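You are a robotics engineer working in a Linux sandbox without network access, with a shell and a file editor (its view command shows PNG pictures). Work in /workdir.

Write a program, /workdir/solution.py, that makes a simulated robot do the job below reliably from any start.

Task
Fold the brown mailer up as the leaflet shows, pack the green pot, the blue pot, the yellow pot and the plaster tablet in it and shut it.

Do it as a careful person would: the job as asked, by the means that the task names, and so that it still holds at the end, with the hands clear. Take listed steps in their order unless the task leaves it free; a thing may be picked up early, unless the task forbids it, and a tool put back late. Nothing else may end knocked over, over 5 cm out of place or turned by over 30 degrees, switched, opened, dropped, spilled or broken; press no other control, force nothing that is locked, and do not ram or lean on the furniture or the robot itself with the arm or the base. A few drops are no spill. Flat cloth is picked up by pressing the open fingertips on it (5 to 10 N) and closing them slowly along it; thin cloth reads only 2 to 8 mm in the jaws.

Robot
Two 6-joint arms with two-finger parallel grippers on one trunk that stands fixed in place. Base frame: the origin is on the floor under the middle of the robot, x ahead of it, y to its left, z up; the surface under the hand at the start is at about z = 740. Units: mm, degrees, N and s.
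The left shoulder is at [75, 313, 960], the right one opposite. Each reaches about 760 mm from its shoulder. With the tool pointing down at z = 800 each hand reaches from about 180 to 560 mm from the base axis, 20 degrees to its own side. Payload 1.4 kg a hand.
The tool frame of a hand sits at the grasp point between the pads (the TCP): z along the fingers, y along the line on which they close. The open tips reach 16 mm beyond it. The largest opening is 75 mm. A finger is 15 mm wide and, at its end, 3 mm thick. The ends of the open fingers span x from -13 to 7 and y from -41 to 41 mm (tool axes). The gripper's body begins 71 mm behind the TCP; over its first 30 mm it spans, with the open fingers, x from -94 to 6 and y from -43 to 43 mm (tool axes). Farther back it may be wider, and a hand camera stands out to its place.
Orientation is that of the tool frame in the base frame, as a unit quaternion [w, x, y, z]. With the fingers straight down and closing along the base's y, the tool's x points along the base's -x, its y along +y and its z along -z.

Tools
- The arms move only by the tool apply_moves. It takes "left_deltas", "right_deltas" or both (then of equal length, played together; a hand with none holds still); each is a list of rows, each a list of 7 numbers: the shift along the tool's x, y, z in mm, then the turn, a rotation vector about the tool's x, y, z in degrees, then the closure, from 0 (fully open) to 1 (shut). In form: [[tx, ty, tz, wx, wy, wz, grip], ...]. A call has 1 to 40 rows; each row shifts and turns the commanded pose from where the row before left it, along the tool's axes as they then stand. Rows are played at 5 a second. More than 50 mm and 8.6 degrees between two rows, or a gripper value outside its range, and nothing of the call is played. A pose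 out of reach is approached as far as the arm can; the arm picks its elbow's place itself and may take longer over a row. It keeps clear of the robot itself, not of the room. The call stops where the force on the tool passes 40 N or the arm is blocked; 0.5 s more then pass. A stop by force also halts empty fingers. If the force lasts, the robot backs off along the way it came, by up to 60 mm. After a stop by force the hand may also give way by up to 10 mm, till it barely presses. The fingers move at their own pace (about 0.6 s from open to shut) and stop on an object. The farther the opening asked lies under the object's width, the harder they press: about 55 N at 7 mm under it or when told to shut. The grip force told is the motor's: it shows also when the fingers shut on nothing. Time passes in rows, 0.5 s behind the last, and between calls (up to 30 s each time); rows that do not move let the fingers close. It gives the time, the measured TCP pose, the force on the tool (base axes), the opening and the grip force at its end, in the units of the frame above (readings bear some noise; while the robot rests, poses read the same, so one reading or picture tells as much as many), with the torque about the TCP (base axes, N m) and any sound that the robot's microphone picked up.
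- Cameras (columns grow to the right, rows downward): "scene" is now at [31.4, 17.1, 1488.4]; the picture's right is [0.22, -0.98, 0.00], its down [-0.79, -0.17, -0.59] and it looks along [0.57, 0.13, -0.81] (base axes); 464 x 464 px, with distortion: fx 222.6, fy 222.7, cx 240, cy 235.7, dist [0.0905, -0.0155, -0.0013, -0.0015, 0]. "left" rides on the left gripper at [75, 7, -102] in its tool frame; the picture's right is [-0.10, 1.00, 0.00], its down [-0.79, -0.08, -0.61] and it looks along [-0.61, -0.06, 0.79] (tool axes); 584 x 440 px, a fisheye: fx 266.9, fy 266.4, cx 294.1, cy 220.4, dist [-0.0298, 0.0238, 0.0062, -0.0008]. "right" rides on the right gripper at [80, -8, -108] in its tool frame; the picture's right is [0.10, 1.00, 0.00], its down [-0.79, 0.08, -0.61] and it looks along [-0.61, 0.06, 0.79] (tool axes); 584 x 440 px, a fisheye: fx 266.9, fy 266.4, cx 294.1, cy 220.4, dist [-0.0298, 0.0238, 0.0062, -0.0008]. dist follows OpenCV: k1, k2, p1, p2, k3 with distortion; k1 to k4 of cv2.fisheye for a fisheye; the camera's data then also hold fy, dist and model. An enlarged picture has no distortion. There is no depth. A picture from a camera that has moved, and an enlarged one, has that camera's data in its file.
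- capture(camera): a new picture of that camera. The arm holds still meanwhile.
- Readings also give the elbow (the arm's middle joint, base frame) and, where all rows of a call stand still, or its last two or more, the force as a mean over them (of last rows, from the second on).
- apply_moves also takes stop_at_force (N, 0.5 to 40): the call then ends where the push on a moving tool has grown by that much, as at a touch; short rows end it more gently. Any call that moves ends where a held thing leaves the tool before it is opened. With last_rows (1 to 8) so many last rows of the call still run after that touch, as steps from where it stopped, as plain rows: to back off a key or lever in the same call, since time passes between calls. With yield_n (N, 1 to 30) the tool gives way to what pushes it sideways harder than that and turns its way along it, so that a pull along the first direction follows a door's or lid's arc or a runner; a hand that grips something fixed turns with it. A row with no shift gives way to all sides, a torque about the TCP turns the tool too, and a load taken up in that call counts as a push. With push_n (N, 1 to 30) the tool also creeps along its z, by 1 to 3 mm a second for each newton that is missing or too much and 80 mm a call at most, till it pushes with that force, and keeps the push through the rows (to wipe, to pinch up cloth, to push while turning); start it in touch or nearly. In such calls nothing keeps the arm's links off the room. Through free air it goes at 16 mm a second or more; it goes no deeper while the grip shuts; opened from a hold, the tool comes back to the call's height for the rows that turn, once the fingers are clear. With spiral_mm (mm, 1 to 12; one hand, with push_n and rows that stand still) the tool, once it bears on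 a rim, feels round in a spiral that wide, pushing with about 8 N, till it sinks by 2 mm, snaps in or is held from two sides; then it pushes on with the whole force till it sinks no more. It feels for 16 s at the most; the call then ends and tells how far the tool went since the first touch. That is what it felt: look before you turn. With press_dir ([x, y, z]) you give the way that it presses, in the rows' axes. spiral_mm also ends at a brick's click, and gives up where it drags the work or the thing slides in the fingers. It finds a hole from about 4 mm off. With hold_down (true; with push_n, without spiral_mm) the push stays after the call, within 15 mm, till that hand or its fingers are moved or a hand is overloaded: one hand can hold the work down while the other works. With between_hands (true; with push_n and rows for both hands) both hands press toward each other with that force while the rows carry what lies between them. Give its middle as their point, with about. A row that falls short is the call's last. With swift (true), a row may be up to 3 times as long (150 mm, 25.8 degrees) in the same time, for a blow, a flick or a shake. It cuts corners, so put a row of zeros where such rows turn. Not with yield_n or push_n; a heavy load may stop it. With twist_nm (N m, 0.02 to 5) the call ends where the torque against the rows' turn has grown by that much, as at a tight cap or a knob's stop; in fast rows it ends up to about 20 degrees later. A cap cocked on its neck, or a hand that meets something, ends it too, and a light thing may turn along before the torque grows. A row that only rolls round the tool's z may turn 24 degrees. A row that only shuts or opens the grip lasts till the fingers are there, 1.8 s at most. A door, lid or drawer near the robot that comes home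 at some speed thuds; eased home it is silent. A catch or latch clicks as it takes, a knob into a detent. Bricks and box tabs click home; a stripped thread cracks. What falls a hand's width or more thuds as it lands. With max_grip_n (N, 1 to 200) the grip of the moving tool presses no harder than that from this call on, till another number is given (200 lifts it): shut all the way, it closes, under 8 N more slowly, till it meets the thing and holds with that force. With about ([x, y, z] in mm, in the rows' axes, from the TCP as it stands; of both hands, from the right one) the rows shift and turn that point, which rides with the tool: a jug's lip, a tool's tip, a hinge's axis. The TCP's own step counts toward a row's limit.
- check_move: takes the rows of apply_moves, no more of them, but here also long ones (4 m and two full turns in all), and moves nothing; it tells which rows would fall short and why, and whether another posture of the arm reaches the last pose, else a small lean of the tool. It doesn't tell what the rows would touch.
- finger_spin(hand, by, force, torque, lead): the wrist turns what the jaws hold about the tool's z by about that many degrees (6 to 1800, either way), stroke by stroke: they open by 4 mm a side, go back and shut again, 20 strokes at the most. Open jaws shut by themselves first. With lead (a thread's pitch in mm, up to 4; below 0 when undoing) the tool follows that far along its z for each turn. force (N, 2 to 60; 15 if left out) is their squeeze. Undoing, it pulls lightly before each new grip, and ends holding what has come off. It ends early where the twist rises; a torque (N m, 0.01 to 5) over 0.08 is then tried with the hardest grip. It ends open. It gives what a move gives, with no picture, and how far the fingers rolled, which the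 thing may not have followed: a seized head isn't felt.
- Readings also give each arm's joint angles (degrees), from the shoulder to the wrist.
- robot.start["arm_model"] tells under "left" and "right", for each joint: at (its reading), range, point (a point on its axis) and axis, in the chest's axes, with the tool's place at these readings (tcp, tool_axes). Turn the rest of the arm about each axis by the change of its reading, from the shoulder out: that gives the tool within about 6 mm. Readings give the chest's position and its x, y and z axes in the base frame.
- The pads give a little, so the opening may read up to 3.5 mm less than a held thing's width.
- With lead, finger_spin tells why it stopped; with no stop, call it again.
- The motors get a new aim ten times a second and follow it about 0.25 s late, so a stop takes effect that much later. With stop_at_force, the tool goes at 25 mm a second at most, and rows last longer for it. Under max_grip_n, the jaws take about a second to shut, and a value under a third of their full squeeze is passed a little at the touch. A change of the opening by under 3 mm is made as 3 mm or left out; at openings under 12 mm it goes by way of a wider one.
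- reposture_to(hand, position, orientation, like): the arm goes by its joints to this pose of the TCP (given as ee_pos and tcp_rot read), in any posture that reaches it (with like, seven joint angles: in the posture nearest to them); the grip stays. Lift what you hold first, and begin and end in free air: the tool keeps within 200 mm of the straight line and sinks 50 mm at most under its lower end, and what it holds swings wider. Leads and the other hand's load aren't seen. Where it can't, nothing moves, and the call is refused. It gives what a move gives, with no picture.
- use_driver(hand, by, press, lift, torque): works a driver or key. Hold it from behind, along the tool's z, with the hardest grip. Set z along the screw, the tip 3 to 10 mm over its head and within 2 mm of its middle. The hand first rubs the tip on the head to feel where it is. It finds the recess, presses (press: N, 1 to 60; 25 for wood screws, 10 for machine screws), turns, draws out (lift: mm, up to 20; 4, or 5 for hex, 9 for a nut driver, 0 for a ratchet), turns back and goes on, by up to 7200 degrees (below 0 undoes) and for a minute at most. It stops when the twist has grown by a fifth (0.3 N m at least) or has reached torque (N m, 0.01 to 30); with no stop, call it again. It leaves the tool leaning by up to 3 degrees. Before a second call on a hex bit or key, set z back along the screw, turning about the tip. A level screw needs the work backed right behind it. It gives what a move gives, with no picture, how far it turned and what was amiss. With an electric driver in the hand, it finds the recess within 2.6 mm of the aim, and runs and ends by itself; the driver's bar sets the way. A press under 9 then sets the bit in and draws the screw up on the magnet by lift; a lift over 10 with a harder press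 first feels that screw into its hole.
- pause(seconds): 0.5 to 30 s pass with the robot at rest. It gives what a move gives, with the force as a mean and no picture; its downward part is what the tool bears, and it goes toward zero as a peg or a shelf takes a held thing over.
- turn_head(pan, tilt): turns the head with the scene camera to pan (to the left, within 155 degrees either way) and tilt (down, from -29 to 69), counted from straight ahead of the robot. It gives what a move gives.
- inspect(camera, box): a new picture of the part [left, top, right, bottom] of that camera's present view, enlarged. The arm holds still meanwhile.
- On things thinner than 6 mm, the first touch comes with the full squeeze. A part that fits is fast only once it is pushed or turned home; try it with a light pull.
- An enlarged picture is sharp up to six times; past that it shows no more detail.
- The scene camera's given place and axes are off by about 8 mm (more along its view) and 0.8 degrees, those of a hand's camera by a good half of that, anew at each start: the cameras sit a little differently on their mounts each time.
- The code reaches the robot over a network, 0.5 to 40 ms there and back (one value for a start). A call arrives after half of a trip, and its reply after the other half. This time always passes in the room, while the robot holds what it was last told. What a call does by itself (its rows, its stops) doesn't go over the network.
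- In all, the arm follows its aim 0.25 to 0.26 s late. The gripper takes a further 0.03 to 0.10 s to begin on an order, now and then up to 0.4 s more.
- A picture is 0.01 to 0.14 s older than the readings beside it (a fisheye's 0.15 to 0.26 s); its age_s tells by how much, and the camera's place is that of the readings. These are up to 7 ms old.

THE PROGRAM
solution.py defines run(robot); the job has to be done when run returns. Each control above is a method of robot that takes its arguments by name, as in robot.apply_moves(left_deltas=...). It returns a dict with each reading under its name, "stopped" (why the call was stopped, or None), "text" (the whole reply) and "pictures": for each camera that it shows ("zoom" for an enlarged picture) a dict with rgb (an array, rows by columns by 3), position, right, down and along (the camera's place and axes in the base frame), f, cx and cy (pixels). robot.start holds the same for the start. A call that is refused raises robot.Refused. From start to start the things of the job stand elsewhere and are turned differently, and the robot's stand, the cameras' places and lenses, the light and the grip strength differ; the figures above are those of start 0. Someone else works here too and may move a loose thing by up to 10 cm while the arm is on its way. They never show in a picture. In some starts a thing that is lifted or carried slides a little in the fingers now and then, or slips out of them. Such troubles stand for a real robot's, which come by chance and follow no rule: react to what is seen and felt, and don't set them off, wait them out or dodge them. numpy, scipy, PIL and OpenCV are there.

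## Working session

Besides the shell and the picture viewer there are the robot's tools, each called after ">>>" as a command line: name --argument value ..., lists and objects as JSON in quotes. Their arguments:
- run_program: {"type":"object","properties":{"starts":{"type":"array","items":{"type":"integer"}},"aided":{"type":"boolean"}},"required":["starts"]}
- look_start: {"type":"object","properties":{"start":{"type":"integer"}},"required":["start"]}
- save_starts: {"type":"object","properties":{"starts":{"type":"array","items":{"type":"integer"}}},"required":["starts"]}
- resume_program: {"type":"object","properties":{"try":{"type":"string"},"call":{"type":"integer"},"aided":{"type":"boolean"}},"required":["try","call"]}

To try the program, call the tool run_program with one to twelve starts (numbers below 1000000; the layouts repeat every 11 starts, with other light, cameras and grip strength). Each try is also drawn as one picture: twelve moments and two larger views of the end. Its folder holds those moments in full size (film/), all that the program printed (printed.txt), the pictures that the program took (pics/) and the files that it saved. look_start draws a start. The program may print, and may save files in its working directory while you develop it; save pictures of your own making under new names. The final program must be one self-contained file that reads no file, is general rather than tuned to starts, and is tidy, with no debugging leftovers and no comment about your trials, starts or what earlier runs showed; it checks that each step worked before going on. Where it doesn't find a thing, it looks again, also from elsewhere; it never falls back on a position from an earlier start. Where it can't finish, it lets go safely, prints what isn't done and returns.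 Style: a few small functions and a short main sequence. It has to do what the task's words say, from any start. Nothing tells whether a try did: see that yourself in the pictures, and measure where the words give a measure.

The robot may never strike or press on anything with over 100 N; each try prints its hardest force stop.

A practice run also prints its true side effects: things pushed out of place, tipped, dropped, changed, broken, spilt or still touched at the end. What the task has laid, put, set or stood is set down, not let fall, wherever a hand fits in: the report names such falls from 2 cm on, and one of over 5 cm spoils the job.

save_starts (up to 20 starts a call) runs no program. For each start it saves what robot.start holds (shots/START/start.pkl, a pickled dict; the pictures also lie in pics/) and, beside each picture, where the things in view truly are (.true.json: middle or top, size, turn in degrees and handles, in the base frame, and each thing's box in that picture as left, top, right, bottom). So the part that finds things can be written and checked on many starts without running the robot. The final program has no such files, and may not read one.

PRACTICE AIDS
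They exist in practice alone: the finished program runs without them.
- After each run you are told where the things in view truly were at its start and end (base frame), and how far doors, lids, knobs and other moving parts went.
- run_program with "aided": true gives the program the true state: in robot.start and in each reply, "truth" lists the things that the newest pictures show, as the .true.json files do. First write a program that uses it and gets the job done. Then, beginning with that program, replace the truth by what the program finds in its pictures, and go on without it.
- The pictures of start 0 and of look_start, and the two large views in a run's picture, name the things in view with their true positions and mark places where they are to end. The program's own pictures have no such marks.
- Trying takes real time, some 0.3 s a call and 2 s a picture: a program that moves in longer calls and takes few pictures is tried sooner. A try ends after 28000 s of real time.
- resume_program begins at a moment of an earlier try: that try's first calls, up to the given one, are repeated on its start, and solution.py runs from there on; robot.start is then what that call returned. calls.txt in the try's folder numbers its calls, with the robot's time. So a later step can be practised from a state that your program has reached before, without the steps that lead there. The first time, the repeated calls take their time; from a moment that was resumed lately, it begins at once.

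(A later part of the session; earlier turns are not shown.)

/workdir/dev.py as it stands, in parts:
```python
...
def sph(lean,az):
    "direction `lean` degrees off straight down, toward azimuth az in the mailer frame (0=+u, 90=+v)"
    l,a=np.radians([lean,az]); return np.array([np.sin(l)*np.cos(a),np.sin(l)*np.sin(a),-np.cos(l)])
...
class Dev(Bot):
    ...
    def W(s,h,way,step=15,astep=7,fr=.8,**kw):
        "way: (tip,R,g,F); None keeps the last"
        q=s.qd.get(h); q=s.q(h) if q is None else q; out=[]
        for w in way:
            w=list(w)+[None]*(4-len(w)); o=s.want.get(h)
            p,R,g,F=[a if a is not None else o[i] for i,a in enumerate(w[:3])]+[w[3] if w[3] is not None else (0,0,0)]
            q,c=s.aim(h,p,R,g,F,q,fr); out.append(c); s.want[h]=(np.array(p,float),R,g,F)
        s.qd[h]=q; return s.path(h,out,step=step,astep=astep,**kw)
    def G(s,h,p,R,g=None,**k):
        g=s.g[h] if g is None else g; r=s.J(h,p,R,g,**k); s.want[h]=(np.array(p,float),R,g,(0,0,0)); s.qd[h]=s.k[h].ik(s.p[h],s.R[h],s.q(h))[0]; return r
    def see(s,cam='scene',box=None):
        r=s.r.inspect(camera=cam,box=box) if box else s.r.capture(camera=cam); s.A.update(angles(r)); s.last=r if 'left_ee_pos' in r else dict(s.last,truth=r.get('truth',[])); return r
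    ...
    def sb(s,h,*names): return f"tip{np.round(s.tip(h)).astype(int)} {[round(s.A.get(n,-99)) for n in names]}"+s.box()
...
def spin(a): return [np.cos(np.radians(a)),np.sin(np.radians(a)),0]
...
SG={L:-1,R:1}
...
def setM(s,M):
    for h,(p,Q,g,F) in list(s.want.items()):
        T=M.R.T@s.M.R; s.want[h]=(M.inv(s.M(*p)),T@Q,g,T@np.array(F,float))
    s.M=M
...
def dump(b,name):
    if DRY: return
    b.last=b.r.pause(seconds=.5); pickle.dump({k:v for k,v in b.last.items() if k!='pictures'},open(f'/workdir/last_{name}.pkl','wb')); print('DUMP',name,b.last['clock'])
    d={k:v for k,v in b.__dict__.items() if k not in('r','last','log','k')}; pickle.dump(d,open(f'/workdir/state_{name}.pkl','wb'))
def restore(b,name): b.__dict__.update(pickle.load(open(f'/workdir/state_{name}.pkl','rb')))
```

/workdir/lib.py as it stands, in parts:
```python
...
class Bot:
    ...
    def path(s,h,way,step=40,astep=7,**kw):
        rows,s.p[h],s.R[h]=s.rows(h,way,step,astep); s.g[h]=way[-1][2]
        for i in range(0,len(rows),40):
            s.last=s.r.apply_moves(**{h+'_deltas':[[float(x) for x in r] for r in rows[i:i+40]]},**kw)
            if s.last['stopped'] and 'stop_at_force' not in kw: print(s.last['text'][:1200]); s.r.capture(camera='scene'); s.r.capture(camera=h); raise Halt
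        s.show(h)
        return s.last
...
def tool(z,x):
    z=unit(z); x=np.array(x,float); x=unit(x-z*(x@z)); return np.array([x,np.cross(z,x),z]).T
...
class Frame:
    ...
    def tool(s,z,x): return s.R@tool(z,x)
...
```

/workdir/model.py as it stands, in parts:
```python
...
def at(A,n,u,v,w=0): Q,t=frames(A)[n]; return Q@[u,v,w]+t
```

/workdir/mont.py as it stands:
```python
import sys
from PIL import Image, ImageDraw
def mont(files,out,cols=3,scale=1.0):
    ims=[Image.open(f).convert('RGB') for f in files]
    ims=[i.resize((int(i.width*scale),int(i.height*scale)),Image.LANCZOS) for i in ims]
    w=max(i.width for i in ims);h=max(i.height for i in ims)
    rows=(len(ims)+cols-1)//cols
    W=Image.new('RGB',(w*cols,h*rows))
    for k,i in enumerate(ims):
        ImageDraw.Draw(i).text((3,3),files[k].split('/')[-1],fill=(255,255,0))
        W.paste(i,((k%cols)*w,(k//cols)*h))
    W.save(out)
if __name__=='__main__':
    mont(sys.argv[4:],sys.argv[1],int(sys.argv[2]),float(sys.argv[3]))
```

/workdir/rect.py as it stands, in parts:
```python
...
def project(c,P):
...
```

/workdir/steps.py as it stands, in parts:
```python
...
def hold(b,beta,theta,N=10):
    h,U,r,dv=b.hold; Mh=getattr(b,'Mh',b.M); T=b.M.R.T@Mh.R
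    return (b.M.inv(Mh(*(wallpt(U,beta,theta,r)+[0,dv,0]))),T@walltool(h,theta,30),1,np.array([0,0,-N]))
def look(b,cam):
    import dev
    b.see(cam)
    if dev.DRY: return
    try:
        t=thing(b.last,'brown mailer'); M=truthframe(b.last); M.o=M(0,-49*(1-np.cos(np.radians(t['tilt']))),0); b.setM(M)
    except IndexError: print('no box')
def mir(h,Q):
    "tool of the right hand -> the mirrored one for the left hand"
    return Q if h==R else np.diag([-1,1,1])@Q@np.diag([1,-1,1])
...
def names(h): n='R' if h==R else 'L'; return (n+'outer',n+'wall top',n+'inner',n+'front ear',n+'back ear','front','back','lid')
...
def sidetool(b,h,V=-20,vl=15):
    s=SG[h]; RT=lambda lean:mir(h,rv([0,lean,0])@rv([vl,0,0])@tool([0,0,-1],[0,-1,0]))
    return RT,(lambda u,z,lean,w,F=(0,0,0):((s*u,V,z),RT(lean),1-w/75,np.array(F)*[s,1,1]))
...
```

View /workdir/m.png

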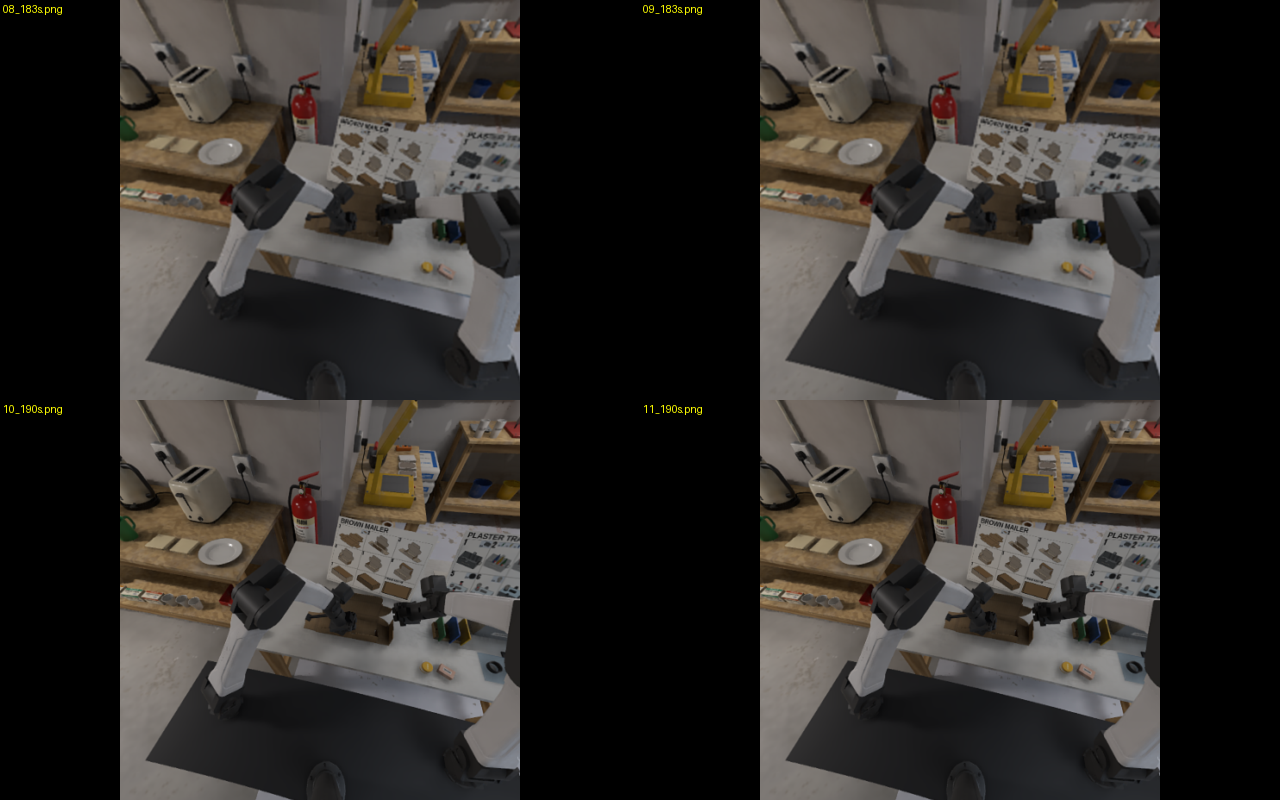

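```bash
cd /workdir
cat >> steps.py <<'E'
def roll4(b,h):
    o=b.hold[0]; RT,pt=sidetool(b,h); b.side[h]=np.sign(RT(45)[2,1]); S=lambda m='':print(m,b.sb(h,*names(h)),b.last[h+'_grip_width'])
    b.G(h,*pt(270,60,45,0)[:3]); b.W(o,[hold(b,t,90,0) for t in(10,30,50,70,86)]); b.see(); S('high'); b.W(o,[hold(b,t,90,0) for t in(70,50,30)]); look(b,h); S('pitched')
    b.W(h,[pt(228,12,45,0),pt(196,10,45,0),pt(190,28,45,0)],step=10); S('under')
    b.W(o,[hold(b,15,82,0),hold(b,5,75,0),hold(b,0,75,10)]); look(b,h); S('laid')
    b.W(h,[pt(178,48,45,0),pt(170,58,45,15),pt(160,68,45,35),pt(150,74,45,58)],step=10); S('opened')
    b.W(h,[pt(130,82,45,58),pt(110,84,45,58),pt(92,80,45,58)],step=10); S('up')
    b.W(o,[hold(b,0,85),hold(b,0,95)]); look(b,'scene'); S('front up'); dump(b,'up')
    for p in((78,75,45,58),(65,69,45,58),(62,53,31,52),(67,35,18,41),(80,23,10,26),(90,18,3,16),(94,18,2,12),(96,18,2,9)):
        b.W(h,[pt(*p)],step=8); S(p)
    print(b.last['text'][-200:])
E
cat > solution.py <<'E'
import sys,os; sys.path.insert(0,'/workdir')
from steps import *
import dev
def run(robot):
  try:
    b=Dev(robot); restore(b,'earsR'); b.Mh=b.M
    roll4(b,R); dump(b,'rolled2')
    b.W(R,[(None,None,.65)]); b.W(R,[(b.want[R][0]+[0,0,70],)]); b.see(); print(b.sb(R,*names(R)))
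  except Halt: pass
E
python3 dry.py earsR
```

```text
cmd calls 23 time 29

phys calls 23 time 28
```

>>> resume_program --try "030_start0" --call 93 --aided true

```text
start 0: the program ran to its end; ended at 202 s after 25 calls; force stops 0; side effects: post box front is still touched; picture: runs/037_start0/film.png
truly, at the start (base frame, mm): brown mailer middle [416.0, 61.0, 741.0], turned -94.0 degrees; green pot middle [593.0, 257.0, 754.0], turned 108.0 degrees; brown mailer inside top [420.0, 60.0, 743.0], turned -94.0 degrees; blue pot middle [528.0, 335.0, 754.0], turned 101.0 degrees; yellow pot middle [586.0, -125.0, 754.0], turned 15.0 degrees; plaster tablet middle [559.0, -211.0, 750.0], turned -95.0 degrees; tall blue weir middle [500.0, -400.0, 784.0], turned -90.0 degrees; middle yellow weir middle [500.0, -440.0, 779.0], turned -90.0 degrees; trap lid middle [388.0, -595.0, 753.0], turned -90.0 degrees; low green weir middle [500.0, -360.0, 774.0], turned -90.0 degrees; trap tank middle [570.0, -609.0, 792.0], turned -90.0 degrees; brown mailer left inner wall middle [428.0, 246.0, 741.0], turned to 0.0 degrees (shut 90.0, open 0.0); brown mailer right inner wall middle [404.0, -125.0, 741.0], turned to 0.0 degrees (shut 90.0, open 0.0); brown mailer left wall top middle [426.0, 218.0, 741.0], turned to 0.0 degrees (shut 90.0, open 0.0); plate middle [680.0, 690.0, 831.0], turned 90.0 degrees; brown mailer left front ear middle [351.0, 186.0, 741.0], turned to -0.0 degrees (shut 90.0, open 0.0)
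truly, at the end (base frame, mm): brown mailer middle [429.0, -5.0, 741.0], turned -89.0 degrees; green pot middle [400.0, 377.0, 754.0], turned 125.0 degrees; brown mailer inside top [433.0, -5.0, 743.0], turned -89.0 degrees; blue pot middle [330.0, 376.0, 754.0], turned 113.0 degrees; yellow pot middle [329.0, -299.0, 754.0], turned -4.0 degrees; plaster tablet middle [331.0, -367.0, 750.0], turned -116.0 degrees; brown mailer right inner wall middle [431.0, -120.0, 801.0], turned to 62.3 degrees (shut 90.0, open 0.0); brown mailer front wall middle [381.0, -6.0, 767.0], turned to 92.2 degrees (shut 90.0, open 0.0); brown mailer right wall top middle [432.0, -141.0, 785.0], turned to 34.2 degrees (shut 90.0, open 0.0); brown mailer left front ear middle [379.0, 115.0, 766.0], turned to -0.0 degrees (shut 90.0, open 0.0); brown mailer right front ear middle [404.0, -105.0, 765.0], turned to 90.1 degrees (shut 90.0, open 0.0); brown mailer right outer wall middle [431.0, -124.0, 761.0], turned to 51.0 degrees (shut 90.0, open 0.0); brown mailer right back ear middle [469.0, -106.0, 771.0], turned to 85.0 degrees (shut 90.0, open 0.0); brown mailer left outer wall middle [427.0, 124.0, 742.0], turned to 0.8 degrees (shut 90.0, open 0.0); brown mailer right lid wing middle [515.0, -114.0, 834.0], turned to 0.4 degrees (shut 90.0, open 0.0); brown mailer back wall middle [487.0, -4.0, 765.0], turned to 69.0 degrees (shut 90.0, open 0.0)
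truly, parts that move: brown mailer left inner wall turns from 90 (shut) to 0 (open) degrees: 0 at the start, 0 to 0 on the way, -0 at the end; brown mailer right inner wall turns from 90 (shut) to 0 (open) degrees: 0 at the start, 0 to 115.9 on the way, 62.3 at the end; brown mailer left wall top turns from 90 (shut) to 0 (open) degrees: 0 at the start, 0 to 0 on the way, -0 at the end; brown mailer left front ear turns from 90 (shut) to 0 (open) degrees: -0 at the start, -0 to -0 on the way, -0 at the end; brown mailer front wall turns from 90 (shut) to 0 (open) degrees: 86.2 at the start, 39 to 92.6 on the way, 92.2 at the end; brown mailer right lid wing turns from 90 (shut) to 0 (open) degrees: 0.4 at the start, 0.4 to 0.4 on the way, 0.4 at the end; brown mailer left outer wall turns from 90 (shut) to 0 (open) degrees: 0.9 at the start, 0.8 to 0.9 on the way, 0.8 at the end; brown mailer back wall turns from 90 (shut) to 0 (open) degrees: 72.9 at the start, 65 to 72.9 on the way, 69 at the end
high tip[271 -22  60] [1, 0, 0, 99, 88, 39, 70, 1] box[ 4 80 65] yaw-90.0 tilt48 0.0
pitched tip[266 -38  60] [1, 0, 0, 99, 88, 57, 70, 1] box[ 0  7 27] yaw-90.0 tilt30 0.0
under tip[195 -19  25] [6, 3, 2, 99, 88, 56, 70, 1] box[ 0  6 26] yaw-90.0 tilt30 0.0
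laid tip[199 -27  24] [11, 8, 7, 99, 87, 72, 70, 1] box[0 0 1] yaw-88.0 tilt0 0.0
opened tip[156 -20  69] [47, 8, 7, 99, 87, 72, 70, 1] box[0 0 1] yaw-88.0 tilt0 57.6
up tip[ 95 -21  79] [92, 6, 5, 99, 95, 72, 70, 1] box[0 0 1] yaw-88.0 tilt0 57.6
front up tip[ 95 -21  79] [91, 8, 6, 105, 92, 92, 70, 1] box[0 0 1] yaw-88.0 tilt0 57.6
DUMP up 190.5
(78, 75, 45, 58) tip[ 86 -20  73] [91, 25, 11, 108, 93, 93, 70, 1] box[0 0 1] yaw-88.0 tilt0 57.5
(65, 69, 45, 58) tip[ 71 -19  70] [91, 52, 11, 109, 96, 93, 70, 1] box[0 0 1] yaw-88.0 tilt0 57.6
(62, 53, 31, 52) tip[ 62 -17  60] [91, 61, 28, 102, 98, 93, 70, 1] box[0 0 1] yaw-88.0 tilt0 51.7
(67, 35, 18, 41) tip[ 61 -16  47] [88, 69, 44, 99, 95, 92, 70, 1] box[0 0 1] yaw-88.0 tilt0 40.7
(80, 23, 10, 26) tip[ 73 -15  38] [90, 60, 81, 99, 95, 92, 70, 1] box[0 0 1] yaw-88.0 tilt0 26.2
(90, 18, 3, 16) tip[ 81 -15  35] [90, 57, 100, 98, 94, 92, 70, 1] box[0 0 1] yaw-88.0 tilt0 17.9
(94, 18, 2, 12) tip[ 85 -15  34] [89, 55, 110, 92, 89, 92, 69, 1] box[0 0 1] yaw-88.0 tilt0 14.2
(96, 18, 2, 9) tip[ 87 -15  34] [90, 54, 115, 91, 89, 92, 69, 1] box[0 0 1] yaw-88.0 tilt0 12.1
 joints allow a turn about the tool's z of: [90.0, -150.0]
chest position: [-0.5, 0.0, 959.8]
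chest axes: [[1.0, 0.0, 0.0003], [0.0, 1.0, -0.0001], [-0.0003, 0.0001, 1.0]]
head pan, tilt: [12.5, 54.0]
DUMP rolled2 199.5
tip[ 95 -24  86] [51, 34, 62, 90, 85, 92, 69, 1] box[1 0 1] yaw-89.0 tilt0
```

```bash
cd /workdir && python3 - <<'E'
s=open('steps.py').read()
s=s.replace("""b.W(o,[hold(b,t,90,0) for t in(10,30,50,70,86)]); b.see(); S('high'); b.W(o,[hold(b,t,90,0) for t in(70,50,30)]); look(b,h); S('pitched')""","""b.W(o,[hold(b,t,90,0) for t in(10,20,30)]); look(b,h); S('pitched')""")
s+='''
def nudge(b,h):
    s=SG[h]; Q=mir(h,tool(sph(55,170),spin(0))); b.side[h]=0; S=lambda m='':print(m,b.sb(h,*names(h)))
    p=lambda a,u=112,off=7:at({'back':a},'lid',s*u,160,-off)
    b.G(h,p(60,190),Q,1); look(b,'scene'); b.W(h,[(p(60),)],step=20); b.W(h,[(p(a),) for a in(66,72,78,84,87)],step=10); S('pushed')
    b.W(h,[(p(a),) for a in(80,72,64)]+[(p(64,190),)],step=10); S('rest')
'''
open('steps.py','w').write(s)
E
sed -i 's/    roll4(b,R)/    nudge(b,R); roll4(b,R)/' solution.py; python3 dry.py earsR
```

```text
cmd calls 26 time 35

phys calls 26 time 35
```

>>> resume_program --try "030_start0" --call 93 --aided true

```text
start 0: the program ran to its end; ended at 205 s after 25 calls; force stops 0; side effects: post box front is still touched; post box right side is still touched; post box right inner is still touched; picture: runs/038_start0/film.png
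truly, at the start (base frame, mm): brown mailer middle [416.0, 61.0, 741.0], turned -94.0 degrees; green pot middle [593.0, 257.0, 754.0], turned 108.0 degrees; brown mailer inside top [420.0, 60.0, 743.0], turned -94.0 degrees; blue pot middle [528.0, 335.0, 754.0], turned 101.0 degrees; yellow pot middle [586.0, -125.0, 754.0], turned 15.0 degrees; plaster tablet middle [559.0, -211.0, 750.0], turned -95.0 degrees; tall blue weir middle [500.0, -400.0, 784.0], turned -90.0 degrees; middle yellow weir middle [500.0, -440.0, 779.0], turned -90.0 degrees; trap lid middle [388.0, -595.0, 753.0], turned -90.0 degrees; low green weir middle [500.0, -360.0, 774.0], turned -90.0 degrees; trap tank middle [570.0, -609.0, 792.0], turned -90.0 degrees; brown mailer left inner wall middle [428.0, 246.0, 741.0], turned to 0.0 degrees (shut 90.0, open 0.0); brown mailer right inner wall middle [404.0, -125.0, 741.0], turned to 0.0 degrees (shut 90.0, open 0.0); brown mailer left wall top middle [426.0, 218.0, 741.0], turned to 0.0 degrees (shut 90.0, open 0.0); plate middle [680.0, 690.0, 831.0], turned 90.0 degrees; brown mailer left front ear middle [351.0, 186.0, 741.0], turned to -0.0 degrees (shut 90.0, open 0.0)
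truly, at the end (base frame, mm): brown mailer middle [429.0, -5.0, 742.0], turned -89.0 degrees; green pot middle [400.0, 377.0, 754.0], turned 125.0 degrees; brown mailer inside top [433.0, -5.0, 743.0], turned -89.0 degrees; yellow pot middle [329.0, -299.0, 754.0], turned -4.0 degrees; plaster tablet middle [331.0, -367.0, 750.0], turned -116.0 degrees; brown mailer right wall top middle [431.0, -105.0, 795.0], turned to 57.1 degrees (shut 90.0, open 0.0); brown mailer right front ear middle [404.0, -104.0, 765.0], turned to 93.1 degrees (shut 90.0, open 0.0); brown mailer right inner wall middle [431.0, -96.0, 772.0], turned to 109.2 degrees (shut 90.0, open 0.0); brown mailer right outer wall middle [431.0, -108.0, 767.0], turned to 90.2 degrees (shut 90.0, open 0.0); brown mailer front wall middle [381.0, -6.0, 767.0], turned to 91.8 degrees (shut 90.0, open 0.0); brown mailer right back ear middle [466.0, -103.0, 770.0], turned to 91.6 degrees (shut 90.0, open 0.0); brown mailer left front ear middle [378.0, 115.0, 766.0], turned to -0.0 degrees (shut 90.0, open 0.0); brown mailer left outer wall middle [426.0, 124.0, 742.0], turned to 0.7 degrees (shut 90.0, open 0.0); brown mailer right lid wing middle [505.0, -113.0, 837.0], turned to 0.9 degrees (shut 90.0, open 0.0); brown mailer back wall middle [484.0, -3.0, 766.0], turned to 75.4 degrees (shut 90.0, open 0.0); brown mailer left wall top middle [425.0, 153.0, 742.0], turned to -0.0 degrees (shut 90.0, open 0.0)
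truly, parts that move: brown mailer left inner wall turns from 90 (shut) to 0 (open) degrees: 0 at the start, 0 to 0 on the way, -0 at the end; brown mailer right inner wall turns from 90 (shut) to 0 (open) degrees: 0 at the start, 0 to 109.2 on the way, 109.2 at the end; brown mailer left wall top turns from 90 (shut) to 0 (open) degrees: 0 at the start, 0 to 0 on the way, -0 at the end; brown mailer left front ear turns from 90 (shut) to 0 (open) degrees: -0 at the start, -0 to -0 on the way, -0 at the end; brown mailer front wall turns from 90 (shut) to 0 (open) degrees: 86.3 at the start, 56.4 to 92.9 on the way, 91.8 at the end; brown mailer right wall top turns from 90 (shut) to 0 (open) degrees: 0.2 at the start, 0.2 to 69.7 on the way, 57.1 at the end; brown mailer right back ear turns from 90 (shut) to 0 (open) degrees: 87.5 at the start, 87.4 to 96.6 on the way, 91.6 at the end; brown mailer right lid wing turns from 90 (shut) to 0 (open) degrees: 0.4 at the start, 0.4 to 0.9 on the way, 0.9 at the end
pushed tip[114  63 111] [1, 0, 0, 99, 88, 86, 88, 1] box[0 0 1] yaw-91.0 tilt0
rest tip[191 102  98] [1, 0, 0, 99, 88, 86, 81, 1] box[0 0 1] yaw-91.0 tilt0
pitched tip[267 -24  59] [1, 0, 0, 99, 88, 56, 76, 1] box[ 0  7 26] yaw-91.0 tilt30 0.0
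under tip[195 -19  26] [6, 2, 2, 99, 88, 57, 76, 1] box[-1  6 26] yaw-91.0 tilt30 0.0
laid tip[202 -29  25] [11, 6, 6, 99, 87, 72, 75, 1] box[0 0 1] yaw-89.0 tilt0 0.0
opened tip[157 -21  69] [47, 9, 7, 99, 87, 72, 75, 1] box[0 0 1] yaw-89.0 tilt0 57.6
up tip[ 96 -21  80] [91, 6, 5, 99, 94, 72, 75, 1] box[0 0 1] yaw-89.0 tilt0 57.6
front up tip[ 96 -21  80] [91, 8, 6, 101, 92, 93, 75, 1] box[0 0 1] yaw-89.0 tilt0 57.6
DUMP up 197.8
(78, 75, 45, 58) tip[ 86 -19  75] [91, 26, 12, 101, 92, 93, 75, 1] box[0 0 1] yaw-89.0 tilt0 57.5
(65, 69, 45, 58) tip[ 74 -20  69] [91, 50, 14, 101, 94, 93, 75, 1] box[0 0 1] yaw-89.0 tilt0 57.6
(62, 53, 31, 52) tip[ 63 -18  61] [91, 62, 26, 101, 96, 93, 75, 1] box[0 0 1] yaw-89.0 tilt0 51.6
(67, 35, 18, 41) tip[ 64 -18  56] [89, 70, 25, 101, 94, 93, 75, 1] box[0 0 1] yaw-89.0 tilt0 40.7
(80, 23, 10, 26) tip[ 73 -14  40] [91, 64, 74, 99, 97, 92, 75, 1] box[0 2 1] yaw-89.0 tilt0 26.0
(90, 18, 3, 16) tip[ 81 -14  35] [91, 61, 98, 98, 94, 92, 75, 1] box[0 2 1] yaw-89.0 tilt0 17.2
clock: 205.0
left_ee_pos: [378.3, 36.2, 769.1]
left_tcp_rot: [0.172, 0.673, 0.688, -0.208]
left_ft_force: [-0.5, 1.2, 2.1]
left_wrist_torque: [-0.16, -0.36, 0.24]
left_grip_width: 2.3
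left_finger_force: 54.5
left_joint angles: [33.4, 37.4, 0.0, 107.2, 19.4, 62.9, -51.5]
left_elbow: [210.9, 200.9, 1170.1]
right_ee_pos: [412.1, -97.3, 791.1]
right_tcp_rot: [0.142, 0.002, 0.989, 0.042]
right_ft_force: [0.1, -1.2, 0.5]
right_wrist_torque: [0.15, 0.1, -0.03]
right_grip_width: 13.6
right_finger_force: 10.4
right_joint angles: [28.4, 34.0, 0.0, 104.9, 24.4, 93.5, 28.1]
right_elbow: [208.0, -220.0, 1179.1]
right joints allow a turn about the tool's z of: [90.0, -150.0]
chest position: [-0.3, 0.0, 959.8]
chest axes: [[1.0, 0.0, 0.0001], [0.0, 1.0, 0.0], [-0.0001, 0.0, 1.0]]
head pan, tilt: [12.5, 54.0]
stopped in row 1 (right hand): the held thing left the tool; the commanded pose is now the measured one
```

```bash
cd /workdir
cat rect.py; ls runs/035_start0/pics runs/025_start0/pics runs/023_start0/pics; python3 mont.py m.png 3 0.7 $(ls runs/035_start0/pics/*.png | head -6)
```

```text
import json,numpy as np,cv2
from PIL import Image
def load(p):
    d=json.load(open(p+'.json')); d['rgb']=np.array(Image.open(p+'.png').convert('RGB')); return d
def project(c,P):
    P=np.asarray(P,float); v=P-np.array(c['position']); x=v@np.array(c['right']); y=v@np.array(c['down']); z=v@np.array(c['along'])
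    m=c.get('model'); 
    if m=='fisheye':
        r=np.hypot(x,y)+1e-9; th=np.arctan2(r,z); k=c['dist']; t=th*(1+k[0]*th**2+k[1]*th**4+k[2]*th**6+k[3]*th**8); a=x/r*t; b=y/r*t
    else:
        a=x/z;b=y/z
        if m=='radial':
            k1,k2,p1,p2,k3=c['dist']; r2=a*a+b*b; s=1+k1*r2+k2*r2**2+k3*r2**3
            a,b=a*s+2*p1*a*b+p2*(r2+2*a*a), b*s+p1*(r2+2*b*b)+2*p2*a*b
    return np.stack([c['cx']+c['f']*a,c['cy']+c.get('fy',c['f'])*b],-1)
def ortho(c,o,yaw,xr,yr,s,z=743):
    xs=np.arange(xr[0],xr[1],1/s); ys=np.arange(yr[1],yr[0],-1/s); X,Y=np.meshgrid(xs,ys)
    a=np.radians(yaw); P=np.stack([o[0]+X*np.cos(a)-Y*np.sin(a),o[1]+X*np.sin(a)+Y*np.cos(a),0*X+z],-1)
    uv=project(c,P).astype(np.float32)-0.5
    return cv2.remap(c['rgb'],uv[...,0],uv[...,1],cv2.INTER_CUBIC)
runs/023_start0/pics:
000_left.json
000_left.png
000_right.json
000_right.png
000_scene.json
000_scene.png
059_scene.json
059_scene.png
068_left.json
068_left.png
076_left.json
076_left.png
080_left.json
080_left.png
081_scene.json
081_scene.png

runs/025_start0/pics:
069_left.json
069_left.png
082_left.json
082_left.png
085_left.json
085_left.png
086_scene.json
086_scene.png

runs/035_start0/pics:
122_right.json
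122_right.png
125_right.json
125_right.png
129_right.json
129_right.png
131_right.json
131_right.png
134_right.json
134_right.png
138_right.json
138_right.png
142_right.json
142_right.png
146_right.json
146_right.png
148_right.json
148_right.png
155_right.json
155_right.png
160_right.json
160_right.png
```

View /workdir/m.png

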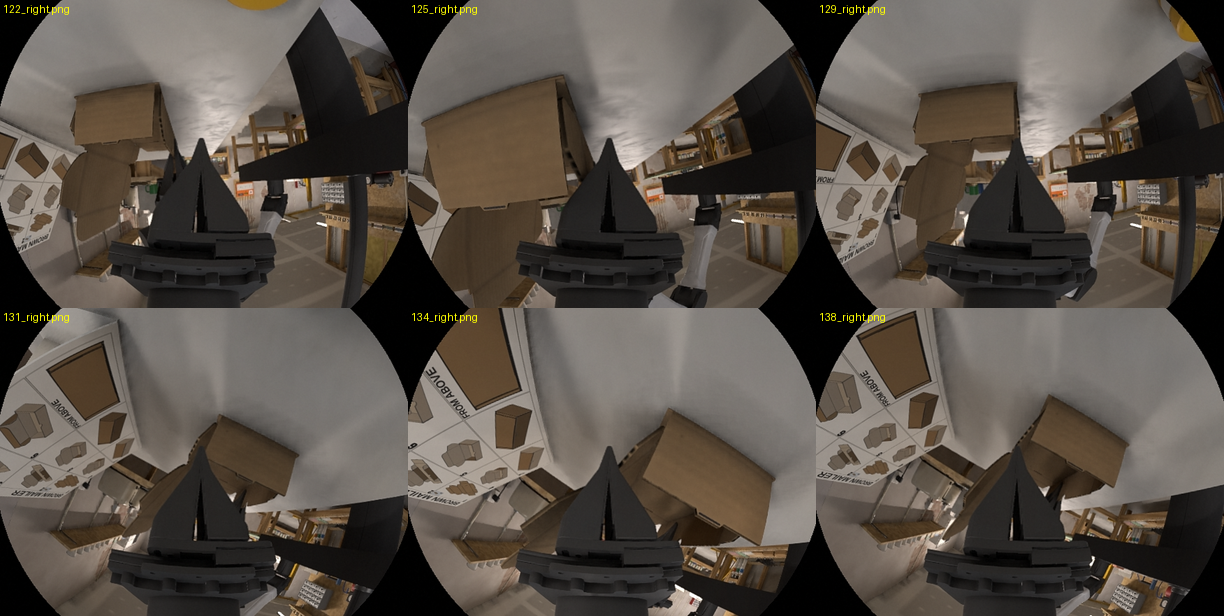

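```bash
cd /workdir && cat > solution.py <<'E'
import sys,os; sys.path.insert(0,'/workdir')
from steps import *
import dev
def run(robot):
    b=Dev(robot); restore(b,'flat'); b.setM(Frame(406,27,-92)); b.side[R]=0
    Q=tool(sph(37,110),spin(-70)); cam=np.array([95,50,250.])
    b.G(R,cam+Q@(np.array([1,0,16])-[80,-8,-108]),Q,0); robot.pause(seconds=1)
    c=robot.capture(camera=R)['pictures'][R]
    for P in((120,-70),(120,80),(115,150),(70,215),(185,0),(0,-80),(100,0)):
        u=project(c,b.M(*P,3)); h=60
        robot.inspect(camera=R,box=[float(np.clip(x,0,m)) for x,m in zip((u[0]-h,u[1]-h*.75,u[0]+h,u[1]+h*.75),(584,440,584,440))])
E
python3 dry.py 0 2>&1 | tail -3
```

```text
cmd calls 10 time 2

phys calls 10 time 2
```

>>> resume_program --try "023_start0" --call 46 --aided true

```text
start 0: the program crashed; ended at 92 s after 4 calls; force stops 0; side effects: none; picture: runs/039_start0/film.png
truly, at the start (base frame, mm): brown mailer middle [416.0, 61.0, 741.0], turned -94.0 degrees; green pot middle [593.0, 257.0, 754.0], turned 108.0 degrees; brown mailer inside top [420.0, 60.0, 743.0], turned -94.0 degrees; blue pot middle [528.0, 335.0, 754.0], turned 101.0 degrees; yellow pot middle [586.0, -125.0, 754.0], turned 15.0 degrees; plaster tablet middle [559.0, -211.0, 750.0], turned -95.0 degrees; tall blue weir middle [500.0, -400.0, 784.0], turned -90.0 degrees; middle yellow weir middle [500.0, -440.0, 779.0], turned -90.0 degrees; trap lid middle [388.0, -595.0, 753.0], turned -90.0 degrees; low green weir middle [500.0, -360.0, 774.0], turned -90.0 degrees; trap tank middle [570.0, -609.0, 792.0], turned -90.0 degrees; brown mailer left inner wall middle [428.0, 246.0, 741.0], turned to 0.0 degrees (shut 90.0, open 0.0); brown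 mailer right inner wall middle [404.0, -125.0, 741.0], turned to 0.0 degrees (shut 90.0, open 0.0); brown mailer left wall top middle [426.0, 218.0, 741.0], turned to 0.0 degrees (shut 90.0, open 0.0); plate middle [680.0, 690.0, 831.0], turned 90.0 degrees; brown mailer left front ear middle [351.0, 186.0, 741.0], turned to -0.0 degrees (shut 90.0, open 0.0)
truly, at the end (base frame, mm): brown mailer middle [406.0, 27.0, 742.0], turned -92.0 degrees; brown mailer inside top [410.0, 27.0, 743.0], turned -92.0 degrees; blue pot middle [330.0, 376.0, 754.0], turned 113.0 degrees; yellow pot middle [329.0, -299.0, 754.0], turned -4.0 degrees; plaster tablet middle [331.0, -367.0, 750.0], turned -116.0 degrees; brown mailer left outer wall middle [412.0, 156.0, 742.0], turned to 0.1 degrees (shut 90.0, open 0.0); brown mailer left back ear middle [484.0, 145.0, 742.0], turned to 0.1 degrees (shut 90.0, open 0.0); brown mailer back wall middle [481.0, 24.0, 742.0], turned to -0.0 degrees (shut 90.0, open 0.0); brown mailer left wall top middle [413.0, 185.0, 742.0], turned to -0.0 degrees (shut 90.0, open 0.0); brown mailer left front ear middle [338.0, 151.0, 742.0], turned to -0.0 degrees (shut 90.0, open 0.0); brown mailer left inner wall middle [414.0, 213.0, 742.0], turned to -0.0 degrees (shut 90.0, open 0.0); brown mailer left lid wing middle [559.0, 131.0, 742.0], turned to 0.0 degrees (shut 90.0, open 0.0); brown mailer front wall middle [332.0, 30.0, 742.0], turned to 0.2 degrees (shut 90.0, open 0.0); brown mailer lid middle [554.0, 21.0, 742.0], turned to 0.0 degrees (shut 90.0, open 0.0); brown mailer right back ear middle [474.0, -97.0, 742.0], turned to 0.1 degrees (shut 90.0, open 0.0); brown mailer tuck flap middle [623.0, 17.0, 741.0], turned to -0.0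 degrees (shut 90.0, open 0.0)
truly, parts that move: brown mailer left inner wall turns from 90 (shut) to 0 (open) degrees: 0 at the start, 0 to 0 on the way, -0 at the end; brown mailer right inner wall turns from 90 (shut) to 0 (open) degrees: 0 at the start, 0 to 0.1 on the way, 0.1 at the end; brown mailer left wall top turns from 90 (shut) to 0 (open) degrees: 0 at the start, 0 to 0 on the way, -0 at the end; brown mailer left front ear turns from 90 (shut) to 0 (open) degrees: -0 at the start, -0 to -0 on the way, -0 at the end; brown mailer right back ear turns from 90 (shut) to 0 (open) degrees: 0.1 at the start, 0.1 to 0.1 on the way, 0.1 at the end; brown mailer right outer wall turns from 90 (shut) to 0 (open) degrees: -0 at the start, -0 to -0 on the way, -0 at the end; brown mailer right wall top turns from 90 (shut) to 0 (open) degrees: 0.2 at the start, 0.2 to 0.2 on the way, 0.2 at the end; brown mailer left outer wall turns from 90 (shut) to 0 (open) degrees: 0.1 at the start, 0.1 to 0.1 on the way, 0.1 at the end
Traceback (most recent call last):
  File "solution.py", line 11, in run
    robot.inspect(camera=R,box=[float(np.clip(x,0,m)) for x,m in zip((u[0]-h,u[1]-h*.75,u[0]+h,u[1]+h*.75),(584,440,584,440))])
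    ~~~~~~~~~~~~~^^^^^^^^^^^^^^^^^^^^^^^^^^^^^^^^^^^^^^^^^^^^^^^^^^^^^^^^^^^^^^^^^^^^^^^^^^^^^^^^^^^^^^^^^^^^^^^^^^^^^^^^^^^^^^
Refused: the box must be [left, top, right, bottom]
```

```bash
cd /workdir && ls runs/039_start0/pics; cat runs/039_start0/pics/*_right.json | tail -30 | tr -d ' \n'; python3 mont.py m.png 2 1 $(ls runs/039_start0/pics/*.png | grep -v 000_)
```

```text
066_right.json
066_right.png
{"position":[453.3,-73.1,993.9],"right":[-0.3866,0.9207,-0.0534],"down":[0.2186,0.1477,0.9646],"along":[0.896,0.3613,-0.2583],"f":266.9,"cx":294.1,"cy":220.4,"fy":266.4,"dist":[-0.0298,0.0238,0.0062,-0.0008],"model":"fisheye","age_s":0.223}
```

View /workdir/m.png

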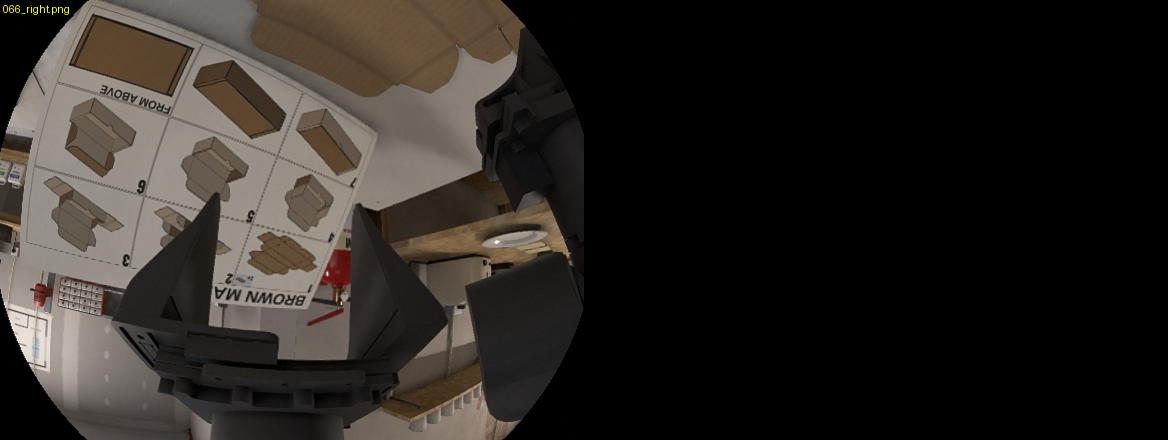

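```bash
cd /workdir && sed -i 's/Q=tool(sph(37,110),spin(-70)); cam=np.array(\[95,50,250.\])/Q=tool(sph(8,-90),spin(-90)); cam=np.array([90,-10,260.])/' solution.py && python3 - <<'E'
s=open('/workdir/solution.py').read()
s=s.replace("    for P in","    print(b.M.inv(np.array(c['position'])))\n    for P in").replace("u=project(c,b.M(*P,3)); h=60","h=60; u=np.clip(project(c,b.M(*P,3)),[61,46],[523,394])")
open('/workdir/solution.py','w').write(s)
E
python3 dry.py 0 2>&1 | tail -3
```

```text
    assert e<1 and m>0,(q1,e,m)
           ^^^^^^^^^^^
AssertionError: (array([27.4, 75.1,  8.7, 88. , 86.1, 29.2]), np.float64(45.47819025056377), np.float64(0.0))
```

>>> resume_program --try "023_start0" --call 46 --aided true

```text
start 0: the program crashed; ended at 88 s after 0 calls; force stops 0; side effects: none; picture: runs/040_start0/film.png
truly, at the start (base frame, mm): brown mailer middle [416.0, 61.0, 741.0], turned -94.0 degrees; green pot middle [593.0, 257.0, 754.0], turned 108.0 degrees; brown mailer inside top [420.0, 60.0, 743.0], turned -94.0 degrees; blue pot middle [528.0, 335.0, 754.0], turned 101.0 degrees; yellow pot middle [586.0, -125.0, 754.0], turned 15.0 degrees; plaster tablet middle [559.0, -211.0, 750.0], turned -95.0 degrees; tall blue weir middle [500.0, -400.0, 784.0], turned -90.0 degrees; middle yellow weir middle [500.0, -440.0, 779.0], turned -90.0 degrees; trap lid middle [388.0, -595.0, 753.0], turned -90.0 degrees; low green weir middle [500.0, -360.0, 774.0], turned -90.0 degrees; trap tank middle [570.0, -609.0, 792.0], turned -90.0 degrees; brown mailer left inner wall middle [428.0, 246.0, 741.0], turned to 0.0 degrees (shut 90.0, open 0.0); brown mailer right inner wall middle [404.0, -125.0, 741.0], turned to 0.0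 degrees (shut 90.0, open 0.0); brown mailer left wall top middle [426.0, 218.0, 741.0], turned to 0.0 degrees (shut 90.0, open 0.0); plate middle [680.0, 690.0, 831.0], turned 90.0 degrees; brown mailer left front ear middle [351.0, 186.0, 741.0], turned to -0.0 degrees (shut 90.0, open 0.0)
truly, at the end (base frame, mm): brown mailer middle [406.0, 27.0, 742.0], turned -92.0 degrees; green pot middle [400.0, 377.0, 754.0], turned 125.0 degrees; brown mailer inside top [410.0, 27.0, 743.0], turned -92.0 degrees; blue pot middle [330.0, 376.0, 754.0], turned 113.0 degrees; yellow pot middle [329.0, -299.0, 754.0], turned -4.0 degrees; plaster tablet middle [331.0, -367.0, 750.0], turned -116.0 degrees; brown mailer right back ear middle [474.0, -97.0, 742.0], turned to 0.1 degrees (shut 90.0, open 0.0); brown mailer right outer wall middle [401.0, -102.0, 742.0], turned to -0.0 degrees (shut 90.0, open 0.0); brown mailer right wall top middle [399.0, -131.0, 742.0], turned to 0.2 degrees (shut 90.0, open 0.0); brown mailer left outer wall middle [412.0, 156.0, 742.0], turned to 0.1 degrees (shut 90.0, open 0.0); brown mailer left back ear middle [484.0, 145.0, 742.0], turned to 0.1 degrees (shut 90.0, open 0.0); brown mailer right inner wall middle [398.0, -159.0, 742.0], turned to 0.1 degrees (shut 90.0, open 0.0); brown mailer back wall middle [481.0, 24.0, 742.0], turned to -0.0 degrees (shut 90.0, open 0.0); brown mailer left wall top middle [413.0, 185.0, 742.0], turned to -0.0 degrees (shut 90.0, open 0.0); brown mailer right lid wing middle [549.0, -90.0, 742.0], turned to 0.0 degrees (shut 90.0, open 0.0); brown mailer left front ear middle [338.0, 151.0, 742.0], turned to -0.0 degrees (shut 90.0, open 0.0)
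truly, parts that move: brown mailer left inner wall turns from 90 (shut) to 0 (open) degrees: 0 at the start, 0 to 0 on the way, 0 at the end; brown mailer right inner wall turns from 90 (shut) to 0 (open) degrees: 0 at the start, 0 to 0.1 on the way, 0.1 at the end; brown mailer left wall top turns from 90 (shut) to 0 (open) degrees: 0 at the start, 0 to 0 on the way, -0 at the end; brown mailer left front ear turns from 90 (shut) to 0 (open) degrees: -0 at the start, -0 to -0 on the way, -0 at the end; brown mailer right back ear turns from 90 (shut) to 0 (open) degrees: 0.1 at the start, 0.1 to 0.1 on the way, 0.1 at the end; brown mailer right outer wall turns from 90 (shut) to 0 (open) degrees: -0 at the start, -0 to -0 on the way, -0 at the end; brown mailer right wall top turns from 90 (shut) to 0 (open) degrees: 0.2 at the start, 0.2 to 0.2 on the way, 0.2 at the end; brown mailer left outer wall turns from 90 (shut) to 0 (open) degrees: 0.1 at the start, 0.1 to 0.1 on the way, 0.1 at the end
Traceback (most recent call last):
  File "solution.py", line 7, in run
    b.G(R,cam+Q@(np.array([1,0,16])-[80,-8,-108]),Q,0); robot.pause(seconds=1)
    ~~~^^^^^^^^^^^^^^^^^^^^^^^^^^^^^^^^^^^^^^^^^^^^^^^
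  File "/workdir/dev.py", line 47, in G
    g=s.g[h] if g is None else g; r=s.J(h,p,R,g,**k); s.want[h]=(np.array(p,float),R,g,(0,0,0)); s.qd[h]=s.k[h].ik(s.p[h],s.R[h],s.q(h))[0]; return r
                                    ~~~^^^^^^^^^^^^^
  File "/workdir/dev.py", line 27, in J
    g=s.g[h] if g is None else g; return s.goj(h,*s.pose(h,p,R,g),**k)
                                         ~~~~~^^^^^^^^^^^^^^^^^^^^^^^^
  File "/workdir/lib.py", line 21, in goj
    assert e<1 and m>0,(q1,e,m)
           ^^^^^^^^^^^
AssertionError: (array([27.4, 75.1,  8.7, 88. , 86.1, 29.2]), np.float64(45.4950191072773), np.float64(0.0))
```

```bash
cd /workdir && ls runs/040_start0/pics; python3 mont.py m.png 4 0.55 $(ls runs/040_start0/pics/*.png | grep -v 000_)
```

```text
ls: cannot access 'runs/040_start0/pics': No such file or directory
ls: cannot access 'runs/040_start0/pics/*.png': No such file or directory
Traceback (most recent call last):
  File "/workdir/mont.py", line 14, in <module>
    mont(sys.argv[4:],sys.argv[1],int(sys.argv[2]),float(sys.argv[3]))
    ~~~~^^^^^^^^^^^^^^^^^^^^^^^^^^^^^^^^^^^^^^^^^^^^^^^^^^^^^^^^^^^^^^
  File "/workdir/mont.py", line 6, in mont
    w=max(i.width for i in ims);h=max(i.height for i in ims)
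ValueError: max() iterable argument is empty
```

View /workdir/m.png

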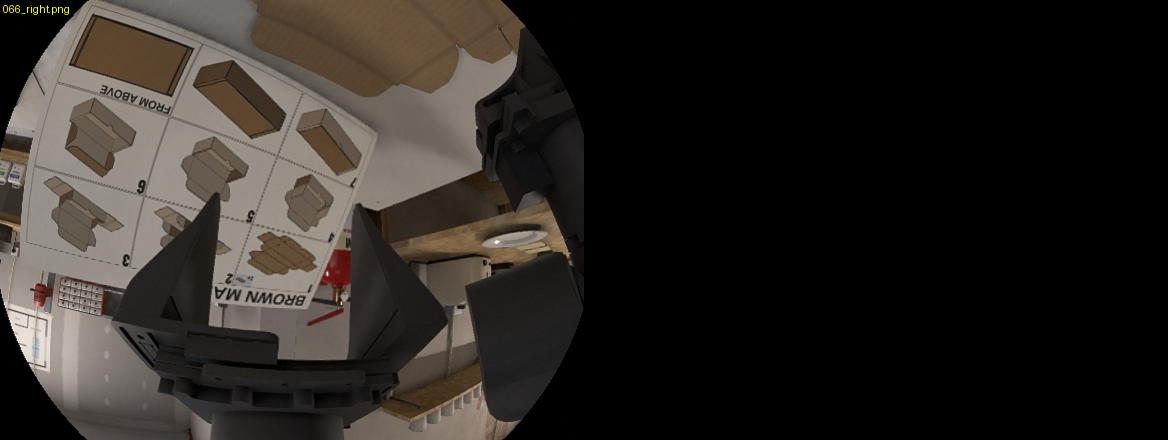

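```bash
cd /workdir && sed -i 's/Q=tool(sph(8,-90),spin(-90)); cam=np.array(\[90,-10,260.\])/Q=tool(sph(0,-90),spin(-90)); cam=np.array([100,-35,230.])/' solution.py && python3 dry.py 0 2>&1 | tail -3
```

```text
cmd calls 10 time 2
!! call 1 {'right joints': ([-23.0, 23.0, 75.0, 88.0, 97.0, 8.0], 49)}
phys calls 10 time 2
```

>>> resume_program --try "023_start0" --call 46 --aided true

```text
start 0: the program ran to its end; ended at 92 s after 10 calls; force stops 0; side effects: none; picture: runs/041_start0/film.png
truly, at the start (base frame, mm): brown mailer middle [416.0, 61.0, 741.0], turned -94.0 degrees; green pot middle [593.0, 257.0, 754.0], turned 108.0 degrees; brown mailer inside top [420.0, 60.0, 743.0], turned -94.0 degrees; blue pot middle [528.0, 335.0, 754.0], turned 101.0 degrees; yellow pot middle [586.0, -125.0, 754.0], turned 15.0 degrees; plaster tablet middle [559.0, -211.0, 750.0], turned -95.0 degrees; tall blue weir middle [500.0, -400.0, 784.0], turned -90.0 degrees; middle yellow weir middle [500.0, -440.0, 779.0], turned -90.0 degrees; trap lid middle [388.0, -595.0, 753.0], turned -90.0 degrees; low green weir middle [500.0, -360.0, 774.0], turned -90.0 degrees; trap tank middle [570.0, -609.0, 792.0], turned -90.0 degrees; brown mailer left inner wall middle [428.0, 246.0, 741.0], turned to 0.0 degrees (shut 90.0, open 0.0); brown mailer right inner wall middle [404.0, -125.0, 741.0], turned to 0.0 degrees (shut 90.0, open 0.0); brown mailer left wall top middle [426.0, 218.0, 741.0], turned to 0.0 degrees (shut 90.0, open 0.0); plate middle [680.0, 690.0, 831.0], turned 90.0 degrees; brown mailer left front ear middle [351.0, 186.0, 741.0], turned to -0.0 degrees (shut 90.0, open 0.0)
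truly, at the end (base frame, mm): brown mailer middle [406.0, 27.0, 742.0], turned -92.0 degrees; green pot middle [400.0, 377.0, 754.0], turned 125.0 degrees; brown mailer inside top [410.0, 27.0, 743.0], turned -92.0 degrees; blue pot middle [330.0, 376.0, 754.0], turned 113.0 degrees; yellow pot middle [329.0, -299.0, 754.0], turned -4.0 degrees; plaster tablet middle [331.0, -367.0, 750.0], turned -116.0 degrees; brown mailer left outer wall middle [412.0, 156.0, 742.0], turned to 0.1 degrees (shut 90.0, open 0.0); brown mailer left back ear middle [484.0, 145.0, 742.0], turned to 0.1 degrees (shut 90.0, open 0.0); brown mailer back wall middle [481.0, 24.0, 742.0], turned to -0.0 degrees (shut 90.0, open 0.0); brown mailer left wall top middle [413.0, 185.0, 742.0], turned to -0.0 degrees (shut 90.0, open 0.0); brown mailer right back ear middle [474.0, -97.0, 742.0], turned to 0.1 degrees (shut 90.0, open 0.0); brown mailer left front ear middle [338.0, 151.0, 742.0], turned to -0.0 degrees (shut 90.0, open 0.0); brown mailer right outer wall middle [401.0, -102.0, 742.0], turned to -0.0 degrees (shut 90.0, open 0.0); brown mailer left inner wall middle [414.0, 213.0, 742.0], turned to -0.0 degrees (shut 90.0, open 0.0); brown mailer left lid wing middle [559.0, 131.0, 742.0], turned to 0.0 degrees (shut 90.0, open 0.0); brown mailer front wall middle [332.0, 30.0, 742.0], turned to 0.2 degrees (shut 90.0, open 0.0)
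truly, parts that move: brown mailer left inner wall turns from 90 (shut) to 0 (open) degrees: 0 at the start, 0 to 0 on the way, -0 at the end; brown mailer right inner wall turns from 90 (shut) to 0 (open) degrees: 0 at the start, 0 to 0.1 on the way, 0.1 at the end; brown mailer left wall top turns from 90 (shut) to 0 (open) degrees: 0 at the start, 0 to 0 on the way, -0 at the end; brown mailer left front ear turns from 90 (shut) to 0 (open) degrees: -0 at the start, -0 to -0 on the way, -0 at the end; brown mailer right back ear turns from 90 (shut) to 0 (open) degrees: 0.1 at the start, 0.1 to 0.1 on the way, 0.1 at the end; brown mailer right outer wall turns from 90 (shut) to 0 (open) degrees: -0 at the start, -0 to -0 on the way, -0 at the end; brown mailer right wall top turns from 90 (shut) to 0 (open) degrees: 0.2 at the start, 0.2 to 0.2 on the way, 0.2 at the end; brown mailer left outer wall turns from 90 (shut) to 0 (open) degrees: 0.1 at the start, 0.1 to 0.1 on the way, 0.1 at the end
[101.1 -36.5 233.3]
```

```bash
cd /workdir && ls runs/041_start0/pics; python3 mont.py m.png 4 0.5 $(ls runs/041_start0/pics/*.png | grep -v 000_)
```

```text
065_right.json
065_right.png
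066_zoom.json
066_zoom.png
067_zoom.json
067_zoom.png
068_zoom.json
068_zoom.png
069_zoom.json
069_zoom.png
070_zoom.json
070_zoom.png
072_zoom.json
072_zoom.png
073_zoom.json
073_zoom.png
```

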